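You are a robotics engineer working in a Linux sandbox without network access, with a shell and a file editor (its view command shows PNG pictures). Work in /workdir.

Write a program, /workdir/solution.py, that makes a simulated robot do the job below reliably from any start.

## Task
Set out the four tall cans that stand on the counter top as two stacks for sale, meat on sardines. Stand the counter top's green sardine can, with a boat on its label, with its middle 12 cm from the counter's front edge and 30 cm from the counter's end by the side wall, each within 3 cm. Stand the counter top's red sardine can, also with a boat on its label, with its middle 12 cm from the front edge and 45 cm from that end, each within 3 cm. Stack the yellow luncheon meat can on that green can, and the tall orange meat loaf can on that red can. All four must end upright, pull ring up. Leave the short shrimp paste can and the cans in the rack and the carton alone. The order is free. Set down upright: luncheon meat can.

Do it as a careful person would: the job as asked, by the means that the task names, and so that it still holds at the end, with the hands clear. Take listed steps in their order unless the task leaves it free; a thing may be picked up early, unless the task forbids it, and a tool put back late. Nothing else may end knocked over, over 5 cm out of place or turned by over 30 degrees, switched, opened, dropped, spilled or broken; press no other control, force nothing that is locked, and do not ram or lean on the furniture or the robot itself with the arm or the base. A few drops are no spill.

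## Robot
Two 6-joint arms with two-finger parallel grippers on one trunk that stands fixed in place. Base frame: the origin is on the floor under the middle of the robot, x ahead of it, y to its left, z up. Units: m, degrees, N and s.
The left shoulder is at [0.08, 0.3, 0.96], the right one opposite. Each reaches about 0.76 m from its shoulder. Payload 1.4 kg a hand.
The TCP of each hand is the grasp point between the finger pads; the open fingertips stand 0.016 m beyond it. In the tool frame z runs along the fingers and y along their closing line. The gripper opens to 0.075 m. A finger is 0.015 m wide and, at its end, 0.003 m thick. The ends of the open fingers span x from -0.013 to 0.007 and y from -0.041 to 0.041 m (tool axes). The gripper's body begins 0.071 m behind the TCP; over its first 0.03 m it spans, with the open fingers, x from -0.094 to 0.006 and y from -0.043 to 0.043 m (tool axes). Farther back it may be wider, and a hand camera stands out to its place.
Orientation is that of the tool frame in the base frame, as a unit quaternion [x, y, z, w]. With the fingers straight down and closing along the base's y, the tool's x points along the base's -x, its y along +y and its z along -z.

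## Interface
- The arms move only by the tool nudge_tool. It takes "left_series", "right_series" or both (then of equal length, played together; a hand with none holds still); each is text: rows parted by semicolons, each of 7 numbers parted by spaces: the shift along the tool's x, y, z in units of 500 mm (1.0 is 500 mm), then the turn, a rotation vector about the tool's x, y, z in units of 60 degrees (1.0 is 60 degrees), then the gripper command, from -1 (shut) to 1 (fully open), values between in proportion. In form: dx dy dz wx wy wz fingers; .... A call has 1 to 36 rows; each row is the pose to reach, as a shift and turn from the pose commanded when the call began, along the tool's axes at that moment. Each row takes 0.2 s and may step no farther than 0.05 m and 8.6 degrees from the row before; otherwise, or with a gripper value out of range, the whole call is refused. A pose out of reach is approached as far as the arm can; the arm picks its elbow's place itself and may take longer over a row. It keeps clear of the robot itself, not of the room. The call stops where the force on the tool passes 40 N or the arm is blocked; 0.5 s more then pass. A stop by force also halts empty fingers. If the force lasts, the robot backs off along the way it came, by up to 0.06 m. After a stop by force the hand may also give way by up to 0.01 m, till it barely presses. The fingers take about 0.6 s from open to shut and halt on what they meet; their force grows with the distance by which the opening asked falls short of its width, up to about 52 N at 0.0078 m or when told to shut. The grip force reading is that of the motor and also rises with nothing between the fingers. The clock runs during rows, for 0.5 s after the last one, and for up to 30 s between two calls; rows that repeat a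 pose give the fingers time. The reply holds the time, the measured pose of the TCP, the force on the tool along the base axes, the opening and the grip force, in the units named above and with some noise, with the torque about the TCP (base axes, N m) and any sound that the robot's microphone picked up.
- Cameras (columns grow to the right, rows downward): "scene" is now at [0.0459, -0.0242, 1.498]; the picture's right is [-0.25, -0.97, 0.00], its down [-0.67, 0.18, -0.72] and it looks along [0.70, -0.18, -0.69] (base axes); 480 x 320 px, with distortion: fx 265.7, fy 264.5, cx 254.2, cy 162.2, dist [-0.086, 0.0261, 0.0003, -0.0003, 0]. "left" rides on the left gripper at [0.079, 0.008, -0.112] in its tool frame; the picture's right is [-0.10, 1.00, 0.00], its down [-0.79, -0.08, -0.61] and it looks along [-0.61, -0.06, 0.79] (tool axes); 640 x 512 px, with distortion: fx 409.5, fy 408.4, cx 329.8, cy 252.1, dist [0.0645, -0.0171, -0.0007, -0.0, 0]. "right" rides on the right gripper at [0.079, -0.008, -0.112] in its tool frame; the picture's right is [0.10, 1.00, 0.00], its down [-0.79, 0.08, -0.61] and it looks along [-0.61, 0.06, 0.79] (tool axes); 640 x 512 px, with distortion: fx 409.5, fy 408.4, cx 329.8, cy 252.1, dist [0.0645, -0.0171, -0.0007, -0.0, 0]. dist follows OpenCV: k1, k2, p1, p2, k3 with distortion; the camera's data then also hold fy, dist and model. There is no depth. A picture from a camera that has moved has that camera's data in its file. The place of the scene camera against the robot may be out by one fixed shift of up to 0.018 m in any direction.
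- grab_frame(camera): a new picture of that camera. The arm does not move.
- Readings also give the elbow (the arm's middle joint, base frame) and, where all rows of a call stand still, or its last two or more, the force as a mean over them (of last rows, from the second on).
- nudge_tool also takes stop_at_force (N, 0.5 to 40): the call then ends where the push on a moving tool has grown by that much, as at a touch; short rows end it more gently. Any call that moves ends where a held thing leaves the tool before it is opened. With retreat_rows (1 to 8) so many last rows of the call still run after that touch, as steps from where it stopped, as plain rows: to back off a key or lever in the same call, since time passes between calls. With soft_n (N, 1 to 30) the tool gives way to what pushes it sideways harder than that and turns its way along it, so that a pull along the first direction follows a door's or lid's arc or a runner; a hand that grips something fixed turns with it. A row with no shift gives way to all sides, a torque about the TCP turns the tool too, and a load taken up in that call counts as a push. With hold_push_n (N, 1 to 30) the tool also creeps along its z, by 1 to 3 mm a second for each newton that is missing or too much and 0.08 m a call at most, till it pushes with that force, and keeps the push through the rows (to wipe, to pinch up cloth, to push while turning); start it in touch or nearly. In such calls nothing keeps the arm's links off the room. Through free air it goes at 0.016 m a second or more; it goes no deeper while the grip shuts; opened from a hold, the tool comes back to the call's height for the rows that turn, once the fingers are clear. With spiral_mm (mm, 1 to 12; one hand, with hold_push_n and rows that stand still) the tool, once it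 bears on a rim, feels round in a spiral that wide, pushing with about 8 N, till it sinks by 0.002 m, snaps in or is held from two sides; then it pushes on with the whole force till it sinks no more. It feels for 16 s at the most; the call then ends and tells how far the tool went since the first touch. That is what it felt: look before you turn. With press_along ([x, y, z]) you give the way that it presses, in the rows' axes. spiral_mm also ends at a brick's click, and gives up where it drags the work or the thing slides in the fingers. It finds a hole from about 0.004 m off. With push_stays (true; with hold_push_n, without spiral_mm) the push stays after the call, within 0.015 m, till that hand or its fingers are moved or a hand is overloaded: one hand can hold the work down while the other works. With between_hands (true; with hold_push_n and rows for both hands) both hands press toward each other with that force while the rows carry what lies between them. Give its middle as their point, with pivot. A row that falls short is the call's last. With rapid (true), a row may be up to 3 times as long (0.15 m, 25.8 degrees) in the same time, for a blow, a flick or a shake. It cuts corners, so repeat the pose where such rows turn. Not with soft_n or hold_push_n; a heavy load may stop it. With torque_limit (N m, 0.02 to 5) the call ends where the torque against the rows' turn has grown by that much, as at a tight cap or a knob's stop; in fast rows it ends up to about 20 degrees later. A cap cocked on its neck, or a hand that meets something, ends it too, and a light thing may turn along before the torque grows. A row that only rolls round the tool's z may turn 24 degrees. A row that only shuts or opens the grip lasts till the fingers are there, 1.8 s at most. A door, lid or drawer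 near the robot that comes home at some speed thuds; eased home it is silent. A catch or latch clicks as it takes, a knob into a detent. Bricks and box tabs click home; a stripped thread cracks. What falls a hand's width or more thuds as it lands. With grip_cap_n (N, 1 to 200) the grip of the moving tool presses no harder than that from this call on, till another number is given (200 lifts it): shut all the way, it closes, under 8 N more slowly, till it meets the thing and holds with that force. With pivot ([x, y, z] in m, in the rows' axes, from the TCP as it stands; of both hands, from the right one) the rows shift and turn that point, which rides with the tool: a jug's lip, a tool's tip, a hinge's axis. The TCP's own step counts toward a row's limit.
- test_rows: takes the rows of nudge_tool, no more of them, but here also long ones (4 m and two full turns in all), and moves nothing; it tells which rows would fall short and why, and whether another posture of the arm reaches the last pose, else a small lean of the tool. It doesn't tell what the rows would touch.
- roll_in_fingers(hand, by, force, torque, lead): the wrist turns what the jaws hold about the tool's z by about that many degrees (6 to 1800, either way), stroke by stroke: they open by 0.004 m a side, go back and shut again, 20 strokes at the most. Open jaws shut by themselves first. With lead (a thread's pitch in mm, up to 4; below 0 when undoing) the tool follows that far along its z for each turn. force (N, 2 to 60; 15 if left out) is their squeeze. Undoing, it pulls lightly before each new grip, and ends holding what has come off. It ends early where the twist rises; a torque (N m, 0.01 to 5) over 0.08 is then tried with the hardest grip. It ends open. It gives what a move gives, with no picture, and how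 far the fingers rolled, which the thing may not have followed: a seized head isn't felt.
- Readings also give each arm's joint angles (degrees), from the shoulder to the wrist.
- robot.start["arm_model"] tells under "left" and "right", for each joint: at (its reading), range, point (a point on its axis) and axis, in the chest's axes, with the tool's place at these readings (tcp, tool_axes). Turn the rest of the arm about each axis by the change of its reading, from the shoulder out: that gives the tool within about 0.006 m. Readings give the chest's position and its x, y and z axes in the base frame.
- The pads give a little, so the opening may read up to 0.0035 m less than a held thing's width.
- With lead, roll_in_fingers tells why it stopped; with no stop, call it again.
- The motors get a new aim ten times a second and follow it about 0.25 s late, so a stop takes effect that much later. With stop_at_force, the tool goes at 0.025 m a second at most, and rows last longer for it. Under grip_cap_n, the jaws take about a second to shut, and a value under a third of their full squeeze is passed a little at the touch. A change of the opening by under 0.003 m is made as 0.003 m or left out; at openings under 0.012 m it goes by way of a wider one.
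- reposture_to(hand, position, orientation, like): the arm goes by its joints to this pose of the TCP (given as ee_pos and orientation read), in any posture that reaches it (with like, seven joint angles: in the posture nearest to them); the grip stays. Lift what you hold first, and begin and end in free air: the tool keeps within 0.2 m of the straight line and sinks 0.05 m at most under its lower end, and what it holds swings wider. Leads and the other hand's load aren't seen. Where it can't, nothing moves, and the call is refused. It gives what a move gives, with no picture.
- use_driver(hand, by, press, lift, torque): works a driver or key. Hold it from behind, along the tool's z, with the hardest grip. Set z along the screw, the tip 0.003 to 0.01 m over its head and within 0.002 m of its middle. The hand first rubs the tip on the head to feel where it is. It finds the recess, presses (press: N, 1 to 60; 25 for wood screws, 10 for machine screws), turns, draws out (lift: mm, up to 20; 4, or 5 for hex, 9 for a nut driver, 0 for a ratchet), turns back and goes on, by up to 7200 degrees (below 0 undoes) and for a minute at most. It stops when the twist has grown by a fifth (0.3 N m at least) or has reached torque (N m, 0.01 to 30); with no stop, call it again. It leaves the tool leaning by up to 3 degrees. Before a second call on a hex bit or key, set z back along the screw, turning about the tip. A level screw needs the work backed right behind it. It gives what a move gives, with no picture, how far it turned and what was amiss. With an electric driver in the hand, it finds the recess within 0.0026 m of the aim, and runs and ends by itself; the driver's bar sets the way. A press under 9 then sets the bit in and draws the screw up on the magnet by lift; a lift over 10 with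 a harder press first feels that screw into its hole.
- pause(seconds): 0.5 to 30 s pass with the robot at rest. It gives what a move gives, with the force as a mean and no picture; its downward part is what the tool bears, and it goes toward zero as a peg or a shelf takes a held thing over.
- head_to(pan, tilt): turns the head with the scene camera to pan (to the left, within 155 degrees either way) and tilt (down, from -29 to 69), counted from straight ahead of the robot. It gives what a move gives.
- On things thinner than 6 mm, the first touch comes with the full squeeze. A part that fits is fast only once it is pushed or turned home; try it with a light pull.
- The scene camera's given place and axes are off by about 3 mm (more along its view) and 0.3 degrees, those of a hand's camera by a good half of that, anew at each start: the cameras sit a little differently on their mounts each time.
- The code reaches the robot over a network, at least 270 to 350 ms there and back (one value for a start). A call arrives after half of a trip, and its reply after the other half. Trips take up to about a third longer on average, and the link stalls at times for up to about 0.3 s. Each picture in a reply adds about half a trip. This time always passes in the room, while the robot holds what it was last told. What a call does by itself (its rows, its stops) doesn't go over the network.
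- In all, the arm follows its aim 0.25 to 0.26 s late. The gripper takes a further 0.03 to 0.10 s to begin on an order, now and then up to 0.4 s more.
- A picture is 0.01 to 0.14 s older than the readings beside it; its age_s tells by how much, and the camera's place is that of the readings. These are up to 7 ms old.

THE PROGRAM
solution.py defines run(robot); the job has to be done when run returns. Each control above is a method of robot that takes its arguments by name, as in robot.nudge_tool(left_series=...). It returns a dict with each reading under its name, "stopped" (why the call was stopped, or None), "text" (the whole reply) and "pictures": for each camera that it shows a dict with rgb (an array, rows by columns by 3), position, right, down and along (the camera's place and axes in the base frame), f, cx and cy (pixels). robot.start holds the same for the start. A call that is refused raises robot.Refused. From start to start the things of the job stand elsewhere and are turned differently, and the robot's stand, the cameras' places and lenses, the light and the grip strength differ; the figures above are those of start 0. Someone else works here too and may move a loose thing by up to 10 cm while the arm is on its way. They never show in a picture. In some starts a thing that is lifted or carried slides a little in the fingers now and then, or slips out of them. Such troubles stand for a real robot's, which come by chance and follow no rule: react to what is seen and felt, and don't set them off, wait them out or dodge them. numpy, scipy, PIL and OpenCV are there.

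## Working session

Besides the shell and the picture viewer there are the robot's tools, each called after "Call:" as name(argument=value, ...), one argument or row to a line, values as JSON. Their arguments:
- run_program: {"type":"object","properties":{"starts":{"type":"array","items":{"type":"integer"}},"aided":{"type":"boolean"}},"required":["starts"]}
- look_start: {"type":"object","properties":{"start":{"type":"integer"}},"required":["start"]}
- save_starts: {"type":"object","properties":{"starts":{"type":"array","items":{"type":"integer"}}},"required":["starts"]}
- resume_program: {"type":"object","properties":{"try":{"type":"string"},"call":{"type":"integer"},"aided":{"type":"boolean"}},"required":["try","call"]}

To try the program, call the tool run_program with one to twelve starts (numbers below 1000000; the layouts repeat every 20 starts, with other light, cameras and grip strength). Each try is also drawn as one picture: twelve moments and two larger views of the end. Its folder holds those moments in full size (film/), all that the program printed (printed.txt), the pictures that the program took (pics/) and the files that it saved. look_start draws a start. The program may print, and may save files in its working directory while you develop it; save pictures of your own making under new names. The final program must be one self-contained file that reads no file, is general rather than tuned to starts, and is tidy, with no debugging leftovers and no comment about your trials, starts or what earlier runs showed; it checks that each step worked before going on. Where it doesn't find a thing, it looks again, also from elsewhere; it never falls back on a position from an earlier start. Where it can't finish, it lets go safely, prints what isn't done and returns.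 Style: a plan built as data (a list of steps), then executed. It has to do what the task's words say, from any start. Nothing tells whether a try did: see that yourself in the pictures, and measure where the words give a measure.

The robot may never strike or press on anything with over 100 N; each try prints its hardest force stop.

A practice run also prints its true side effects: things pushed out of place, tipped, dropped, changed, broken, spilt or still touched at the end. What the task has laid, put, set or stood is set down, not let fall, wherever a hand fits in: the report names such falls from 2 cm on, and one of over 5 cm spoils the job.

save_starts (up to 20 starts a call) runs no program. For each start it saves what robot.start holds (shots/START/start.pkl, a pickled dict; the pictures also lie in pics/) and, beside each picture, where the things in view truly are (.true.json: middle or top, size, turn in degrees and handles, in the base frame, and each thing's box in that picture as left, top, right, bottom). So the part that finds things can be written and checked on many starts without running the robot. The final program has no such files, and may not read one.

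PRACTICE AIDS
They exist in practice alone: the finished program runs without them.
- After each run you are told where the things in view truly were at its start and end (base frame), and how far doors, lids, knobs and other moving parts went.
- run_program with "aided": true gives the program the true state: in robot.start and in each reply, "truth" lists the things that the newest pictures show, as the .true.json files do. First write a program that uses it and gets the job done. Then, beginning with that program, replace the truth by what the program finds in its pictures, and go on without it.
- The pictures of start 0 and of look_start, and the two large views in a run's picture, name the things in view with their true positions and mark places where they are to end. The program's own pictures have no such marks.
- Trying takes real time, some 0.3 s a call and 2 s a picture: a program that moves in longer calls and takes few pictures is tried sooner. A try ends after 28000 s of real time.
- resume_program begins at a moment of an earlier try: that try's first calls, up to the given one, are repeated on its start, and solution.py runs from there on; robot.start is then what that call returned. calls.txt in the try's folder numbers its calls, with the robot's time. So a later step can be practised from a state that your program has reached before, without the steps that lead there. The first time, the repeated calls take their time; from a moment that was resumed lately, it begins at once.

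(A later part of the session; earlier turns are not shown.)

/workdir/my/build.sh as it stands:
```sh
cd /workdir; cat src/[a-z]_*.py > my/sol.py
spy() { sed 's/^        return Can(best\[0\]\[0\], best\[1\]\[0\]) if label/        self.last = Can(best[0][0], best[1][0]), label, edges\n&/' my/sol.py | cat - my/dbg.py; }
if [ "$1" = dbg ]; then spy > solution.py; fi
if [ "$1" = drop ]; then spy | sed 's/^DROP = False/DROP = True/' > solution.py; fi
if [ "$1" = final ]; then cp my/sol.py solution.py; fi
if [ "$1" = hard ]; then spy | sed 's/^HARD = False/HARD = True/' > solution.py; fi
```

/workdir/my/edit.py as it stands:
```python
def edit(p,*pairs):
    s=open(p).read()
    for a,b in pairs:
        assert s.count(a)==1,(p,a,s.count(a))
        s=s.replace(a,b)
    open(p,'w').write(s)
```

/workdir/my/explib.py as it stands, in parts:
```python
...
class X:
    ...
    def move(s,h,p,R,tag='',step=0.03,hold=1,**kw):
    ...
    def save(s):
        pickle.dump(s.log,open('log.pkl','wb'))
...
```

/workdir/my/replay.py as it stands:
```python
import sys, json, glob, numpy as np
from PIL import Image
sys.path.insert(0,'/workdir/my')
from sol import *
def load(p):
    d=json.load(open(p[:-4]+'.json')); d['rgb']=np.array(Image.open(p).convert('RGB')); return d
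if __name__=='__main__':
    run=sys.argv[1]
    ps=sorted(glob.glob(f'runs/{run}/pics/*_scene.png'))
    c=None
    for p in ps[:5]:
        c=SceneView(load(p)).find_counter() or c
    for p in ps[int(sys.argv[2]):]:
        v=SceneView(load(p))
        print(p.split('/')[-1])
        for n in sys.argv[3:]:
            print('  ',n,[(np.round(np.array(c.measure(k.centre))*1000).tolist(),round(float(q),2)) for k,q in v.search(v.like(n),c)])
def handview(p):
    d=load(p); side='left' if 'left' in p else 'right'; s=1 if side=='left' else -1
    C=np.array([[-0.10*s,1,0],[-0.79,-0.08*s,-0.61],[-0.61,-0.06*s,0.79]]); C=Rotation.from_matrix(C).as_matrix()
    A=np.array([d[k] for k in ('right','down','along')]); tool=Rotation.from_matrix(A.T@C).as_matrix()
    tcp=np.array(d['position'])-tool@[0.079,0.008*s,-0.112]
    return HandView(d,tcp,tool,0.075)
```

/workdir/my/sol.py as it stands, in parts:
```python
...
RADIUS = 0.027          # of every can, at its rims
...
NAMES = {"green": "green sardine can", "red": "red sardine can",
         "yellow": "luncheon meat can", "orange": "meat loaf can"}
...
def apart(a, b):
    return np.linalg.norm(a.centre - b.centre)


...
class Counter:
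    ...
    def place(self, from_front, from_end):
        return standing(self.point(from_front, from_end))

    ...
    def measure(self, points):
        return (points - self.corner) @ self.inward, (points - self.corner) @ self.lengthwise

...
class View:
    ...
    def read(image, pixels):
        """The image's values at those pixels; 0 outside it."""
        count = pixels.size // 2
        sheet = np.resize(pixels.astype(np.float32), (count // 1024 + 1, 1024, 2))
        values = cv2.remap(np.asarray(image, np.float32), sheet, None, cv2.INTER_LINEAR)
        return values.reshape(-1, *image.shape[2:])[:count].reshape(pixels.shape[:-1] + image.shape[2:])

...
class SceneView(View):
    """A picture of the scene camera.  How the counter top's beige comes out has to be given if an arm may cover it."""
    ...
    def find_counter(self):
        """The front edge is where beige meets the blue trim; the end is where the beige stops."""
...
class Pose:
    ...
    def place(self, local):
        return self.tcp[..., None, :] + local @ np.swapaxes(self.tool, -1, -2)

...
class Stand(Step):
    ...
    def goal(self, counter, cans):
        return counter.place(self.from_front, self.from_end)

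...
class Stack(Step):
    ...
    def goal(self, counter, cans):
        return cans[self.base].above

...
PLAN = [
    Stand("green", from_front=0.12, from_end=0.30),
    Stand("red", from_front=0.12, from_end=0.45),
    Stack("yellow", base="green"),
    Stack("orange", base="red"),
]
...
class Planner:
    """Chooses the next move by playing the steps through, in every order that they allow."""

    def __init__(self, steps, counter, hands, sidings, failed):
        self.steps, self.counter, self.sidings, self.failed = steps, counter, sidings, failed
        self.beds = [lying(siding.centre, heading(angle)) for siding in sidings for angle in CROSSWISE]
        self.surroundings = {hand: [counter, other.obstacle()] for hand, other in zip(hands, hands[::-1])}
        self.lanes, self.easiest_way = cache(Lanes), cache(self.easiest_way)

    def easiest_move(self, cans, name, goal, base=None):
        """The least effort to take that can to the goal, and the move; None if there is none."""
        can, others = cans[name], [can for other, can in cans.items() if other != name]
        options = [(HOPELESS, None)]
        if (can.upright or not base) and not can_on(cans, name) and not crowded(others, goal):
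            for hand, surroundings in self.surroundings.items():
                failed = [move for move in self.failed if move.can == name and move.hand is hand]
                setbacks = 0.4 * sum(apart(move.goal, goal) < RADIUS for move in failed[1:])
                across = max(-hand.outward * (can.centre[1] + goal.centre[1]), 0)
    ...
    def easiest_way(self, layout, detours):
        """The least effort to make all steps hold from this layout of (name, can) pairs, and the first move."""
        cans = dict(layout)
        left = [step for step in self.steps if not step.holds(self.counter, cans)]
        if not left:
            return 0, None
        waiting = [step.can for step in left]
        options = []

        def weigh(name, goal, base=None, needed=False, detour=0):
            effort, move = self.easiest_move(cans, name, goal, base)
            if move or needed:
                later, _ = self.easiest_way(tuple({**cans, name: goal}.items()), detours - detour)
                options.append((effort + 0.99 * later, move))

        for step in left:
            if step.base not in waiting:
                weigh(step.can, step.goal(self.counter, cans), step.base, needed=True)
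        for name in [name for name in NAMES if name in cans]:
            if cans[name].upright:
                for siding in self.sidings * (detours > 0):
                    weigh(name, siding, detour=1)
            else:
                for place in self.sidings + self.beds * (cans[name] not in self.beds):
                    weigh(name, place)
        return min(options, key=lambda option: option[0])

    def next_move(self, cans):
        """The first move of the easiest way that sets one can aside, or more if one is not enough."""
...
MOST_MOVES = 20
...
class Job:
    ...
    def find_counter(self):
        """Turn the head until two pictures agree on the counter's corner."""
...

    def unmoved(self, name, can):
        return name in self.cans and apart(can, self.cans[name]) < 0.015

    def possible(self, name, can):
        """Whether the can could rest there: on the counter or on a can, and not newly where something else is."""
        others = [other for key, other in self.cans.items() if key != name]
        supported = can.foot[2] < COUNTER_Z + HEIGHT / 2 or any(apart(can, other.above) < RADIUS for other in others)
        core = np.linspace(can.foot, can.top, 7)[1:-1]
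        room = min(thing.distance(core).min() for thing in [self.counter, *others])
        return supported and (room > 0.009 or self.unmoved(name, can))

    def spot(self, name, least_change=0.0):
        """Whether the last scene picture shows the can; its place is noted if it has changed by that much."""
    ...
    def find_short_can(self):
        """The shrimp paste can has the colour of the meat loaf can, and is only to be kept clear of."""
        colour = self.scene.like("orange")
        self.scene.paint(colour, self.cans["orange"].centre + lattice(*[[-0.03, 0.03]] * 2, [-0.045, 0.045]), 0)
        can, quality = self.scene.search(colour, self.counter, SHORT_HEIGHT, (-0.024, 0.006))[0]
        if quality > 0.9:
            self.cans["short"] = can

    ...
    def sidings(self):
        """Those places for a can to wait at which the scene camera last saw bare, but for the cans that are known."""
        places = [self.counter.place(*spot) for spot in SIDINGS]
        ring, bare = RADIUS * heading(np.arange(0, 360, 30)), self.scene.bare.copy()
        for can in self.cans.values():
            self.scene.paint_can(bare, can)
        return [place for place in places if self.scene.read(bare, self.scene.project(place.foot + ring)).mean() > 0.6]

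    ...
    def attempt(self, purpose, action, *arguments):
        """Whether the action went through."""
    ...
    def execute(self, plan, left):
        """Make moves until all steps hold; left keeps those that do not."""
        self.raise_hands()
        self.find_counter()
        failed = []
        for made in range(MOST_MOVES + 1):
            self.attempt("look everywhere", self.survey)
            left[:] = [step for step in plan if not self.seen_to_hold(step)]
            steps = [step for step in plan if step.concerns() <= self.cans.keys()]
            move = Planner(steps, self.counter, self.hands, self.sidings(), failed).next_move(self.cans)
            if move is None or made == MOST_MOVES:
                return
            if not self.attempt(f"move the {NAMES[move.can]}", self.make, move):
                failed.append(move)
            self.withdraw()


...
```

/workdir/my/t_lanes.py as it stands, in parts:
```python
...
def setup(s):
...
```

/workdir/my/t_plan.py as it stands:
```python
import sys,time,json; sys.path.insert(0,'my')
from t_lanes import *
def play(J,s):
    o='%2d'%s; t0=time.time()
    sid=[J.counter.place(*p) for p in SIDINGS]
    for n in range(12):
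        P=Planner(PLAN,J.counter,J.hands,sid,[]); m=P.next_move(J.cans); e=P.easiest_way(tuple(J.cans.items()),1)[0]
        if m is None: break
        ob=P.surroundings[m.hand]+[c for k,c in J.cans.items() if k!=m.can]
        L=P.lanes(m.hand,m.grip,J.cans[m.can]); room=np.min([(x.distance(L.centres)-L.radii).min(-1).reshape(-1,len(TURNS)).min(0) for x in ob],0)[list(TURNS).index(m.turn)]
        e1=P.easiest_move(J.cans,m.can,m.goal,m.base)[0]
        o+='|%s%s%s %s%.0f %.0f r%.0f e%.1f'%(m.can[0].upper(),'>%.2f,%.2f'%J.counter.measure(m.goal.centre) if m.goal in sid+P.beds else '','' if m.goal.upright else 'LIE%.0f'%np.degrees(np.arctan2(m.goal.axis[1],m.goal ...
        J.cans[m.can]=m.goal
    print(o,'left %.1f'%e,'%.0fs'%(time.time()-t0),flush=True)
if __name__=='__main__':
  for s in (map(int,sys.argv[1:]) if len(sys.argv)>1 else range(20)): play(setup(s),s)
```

View /workdir/my/ends029.png

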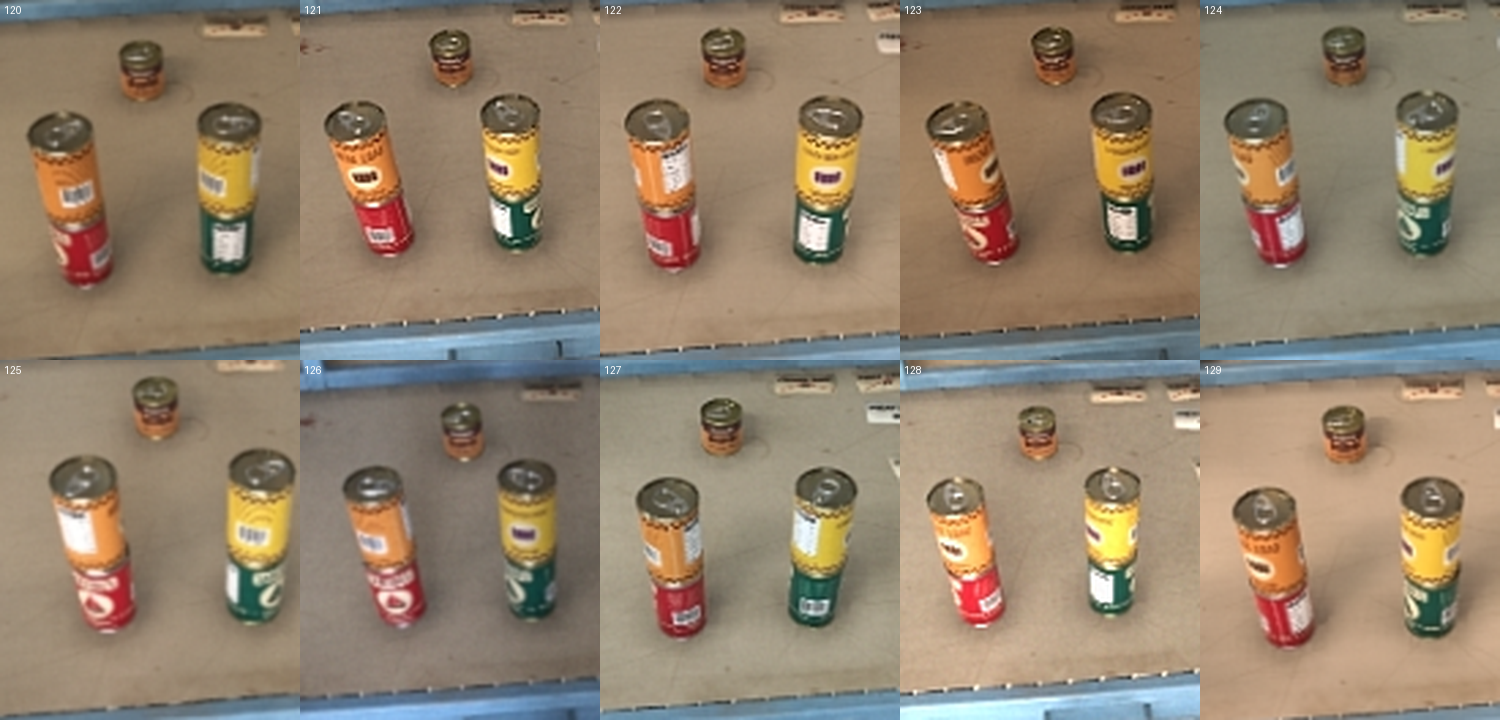

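```bash
cd /workdir && cat > my/hist2.py <<'EOF'
import sys,glob; sys.path.insert(0,'my')
from replay import *
run=sys.argv[1]
ps=sorted(glob.glob(f'{run}/pics/*_scene.png')); J=Job.__new__(Job); J.cans={}; J.rough=set(); J.counter=None
for p in ps[:2]: J.counter=SceneView(load(p)).find_counter() or J.counter
print(J.counter.corner, J.counter.inward)
beige=SceneView(load(ps[2])).beige
hands=sorted(p for p in glob.glob(f'{run}/pics/*.png') if 'scene' not in p); prev=0
for i,p in enumerate(ps[2:]):
    J.scene=SceneView(load(p),beige); k=int(p.split('/')[-1][:3]); o=''
    for n in sys.argv[2:]:
        if J.spot(n): c=J.cans[n]; o+=' %s(%d,%d%s)'%(n[0],*np.array(J.counter.measure(c.centre))*1000,' LIES' if not c.upright else '' if c.centre[2]<1 else '^')
    hs=''.join(h.split('_')[-1][0] for h in hands if prev<int(h.split('/')[-1][:3])<k); prev=k
    print(k,hs,o,flush=True)
EOF
OMP_NUM_THREADS=1 python3 my/hist2.py runs/029_start123 green red
```

```text
[ 0.3525     -0.31527135  0.92      ] [1.00000000e+00 1.11022302e-16 0.00000000e+00]
9   g(200,203) r(196,551)
10   g(200,203) r(196,551)
28 rrrrrrrr  g(203,201) r(195,551)
49 rr  g(127,305) r(195,551)
68 rrrrrrrr  g(128,304) r(195,552)
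88 rr  g(127,299) r(196,551)
106 rrrrrrrr  g(128,299) r(195,551)
125 rr  g(127,302) r(196,551)
142 rrrrrrrr  g(129,302) r(195,551)
161 rr  g(126,301) r(195,551)
177 rrrrrrrr  g(129,300) r(195,551)
197 rr  g(127,303) r(195,551)
213 rrrrrrrr  g(127,303) r(195,551)
230 rr  g(127,300) r(196,551)
246 rrrrrrrr  g(128,299) r(195,551)
263 rr  g(127,300) r(195,551)
279 rrrrrrrr  r(195,551)
298 rr  g(127,302) r(196,551)
314 rrrrrrrr  g(127,300) r(195,552)
333 rr  g(127,301) r(196,551)
348 rrrrrrrr  r(195,551)
367 rr  g(127,301) r(196,551)
382 rrrrrrrr  g(127,300) r(195,552)
400 rr  g(127,301) r(196,551)
415 rrrrrrrr  g(127,300) r(195,551)
432 rr  g(124,301) r(195,551)
435 l  g(124,301) r(196,551)
448 lllllll  g(123,301)
464 ll  g(124,301) r(122,443)
480 llllllll  g(124,301) r(122,443)
499 lllrlrlr  g(124,301) r(126,441)
517 rrrrrrrr  g(124,301) r(126,441)
535 rrrlrlrl  g(124,301) r(126,441)
```

View /workdir/runs/029_start123/film.png

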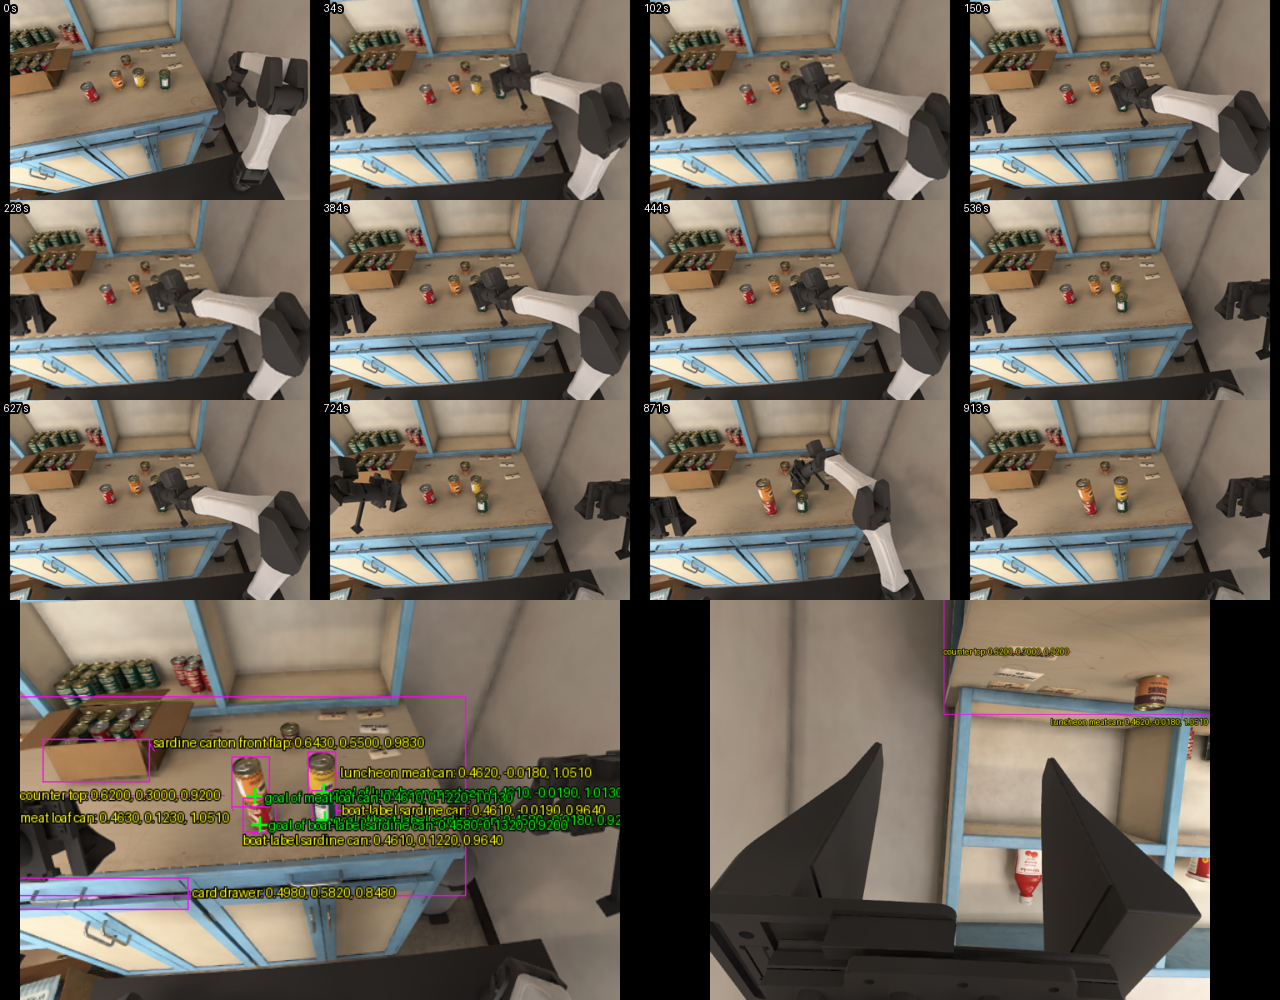

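```bash
cd /workdir && cp solution.py old/solution_029.py && cp -r src old/src8 && cat > my/t_123.py <<'EOF'
import sys,glob; sys.path.insert(0,'my')
from t_plan import *
from replay import load
for run,lay,k in (('029_start123',3,'088'),('029_start122',2,'167')):
    ps=sorted(glob.glob(f'runs/{run}/pics/*_scene.png')); J=setup(lay); J.rough=set(); J.counter=SceneView(load(ps[1])).find_counter()
    short=J.cans['short']; J.cans={}; J.scene=SceneView(load(f'runs/{run}/pics/{k}_scene.png'))
    for n in [*NAMES,*NAMES]: J.spot(n)
    J.find_short_can()
    a=(PLAN,J.counter,J.hands,J.sidings(),[])
    try: P=Planner(*a)
    except TypeError: P=Planner(*a,{J.counter.place(0.12,0.30):J.cans['green']})
    m=P.next_move(J.cans); print(run,'green at',np.array(J.counter.measure(J.cans['green'].centre))*1000,'next:',m.can,np.array(J.counter.measure(m.goal.centre))*1000,m.base)
EOF
OMP_NUM_THREADS=1 python3 my/t_123.py
python3 - <<'EOF'
import sys; sys.path.insert(0,'my')
from edit import edit
edit('src/d_plan.py',
('''    """Chooses the next move by playing the steps through, in every order that they allow."""

    def __init__(self, steps, counter, hands, sidings, failed):
        self.steps, self.counter, self.sidings, self.failed = steps, counter, sidings, failed
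''','''    """Chooses the next move by playing the steps through, in every order that they allow.

    It knows the moves that failed, and the landings: where a can came to stand that was aimed at a place.
    """

    def __init__(self, steps, counter, hands, sidings, failed, landings):
        self.steps, self.counter, self.sidings = steps, counter, sidings
        self.failed, self.landings = failed, landings
'''),
('''                later, _ = self.easiest_way(tuple({**cans, name: goal}.items()), detours - detour)
''','''                after = {**cans, name: self.landings.get(goal, goal)}
                later, _ = self.easiest_way(tuple(after.items()), detours - detour)
'''),
('''                for siding in self.sidings * (detours > 0):
''','''                for siding in [siding for siding in self.sidings if detours and apart(siding, cans[name]) > RADIUS]:
'''))
edit('src/e_job.py',
('''        failed = []
        for made in range(MOST_MOVES + 1):
            self.attempt("look everywhere", self.survey)
''','''        failed, landings, move = [], {}, None
        for made in range(MOST_MOVES + 1):
            self.attempt("look everywhere", self.survey)
            if move and not move.base and self.unmoved(move.can, move.goal) and self.cans[move.can].upright:
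                landings[move.goal] = self.cans[move.can]
'''),
('self.sidings(), failed).next_move','self.sidings(), failed, landings).next_move'))
s=open('src/e_job.py').read(); print(s.count('self.unmoved('))
s=s.replace('self.unmoved(','self.is_at(').replace('''    def unmoved(self, name, can):
        return name in self.cans and apart(can, self.cans[name]) < 0.015''','''    def is_at(self, name, place):
        return name in self.cans and apart(place, self.cans[name]) < 0.015''')
open('src/e_job.py','w').write(s)
edit('my/t_plan.py',('J.hands,sid,[]);','J.hands,sid,[],{});'))
EOF
sh my/build.sh; awk 'length>120' my/sol.py | wc -l; OMP_NUM_THREADS=1 python3 my/t_123.py
python3 - <<'EOF'
import glob
from PIL import Image, ImageDraw
print([p.split('/')[-1][:-4] for p in sorted(glob.glob('runs/029_start129/pics/*.png')) if 88<=int(p.split('/')[-1][:3])<=113])
print([p.split('/')[-1][:-4] for p in sorted(glob.glob('runs/029_start124/pics/*.png')) if 150<=int(p.split('/')[-1][:3])<=262])
sheet=Image.new('RGB',(1600,768))
L=[p for p in sorted(glob.glob('runs/029_start129/pics/*.png')) if 88<=int(p.split('/')[-1][:3])<=112][-10:]+[f'runs/029_start124/pics/{k}_scene.png' for k in (134,161,198,233,262)]
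for i,p in enumerate(L):
    im=Image.open(p).convert('RGB')
    if 'scene' in p: im=im.crop((150,60,350,220))
    im=im.resize((320,256),Image.LANCZOS); ImageDraw.Draw(im).text((4,4),p[14:17]+' '+p.split('/')[-1],fill='white'); sheet.paste(im,(320*(i%5),256*(i//5)))
sheet.save('my/z.png')
EOF
```

```text
029_start123 green at [127.6 299. ] next: green [120. 300.] None
029_start122 green at [128.7 302.9] next: green [120. 300.] None
3
0
029_start123 green at [127.6 299. ] next: red [120. 450.] None
029_start122 green at [128.7 302.9] next: yellow [128.7 302.9] green
['088_scene', '091_right', '092_right', '094_right', '095_right', '098_right', '100_right', '106_right', '112_scene']
['150_right', '151_scene', '153_right', '161_scene', '163_right', '164_right', '166_right', '168_right', '170_right', '172_right', '175_right', '178_right', '179_scene', '181_right', '183_right', '198_scene', '201_right', '202_right', '204_right', '205_right', '207_right', '209_right', '211_right', '213_right', '214_scene', '216_right', '218_right', '233_scene', '236_right', '237_right', '239_right', '240_right', '245_right', '246_scene', '248_right', '250_right', '262_scene']
```

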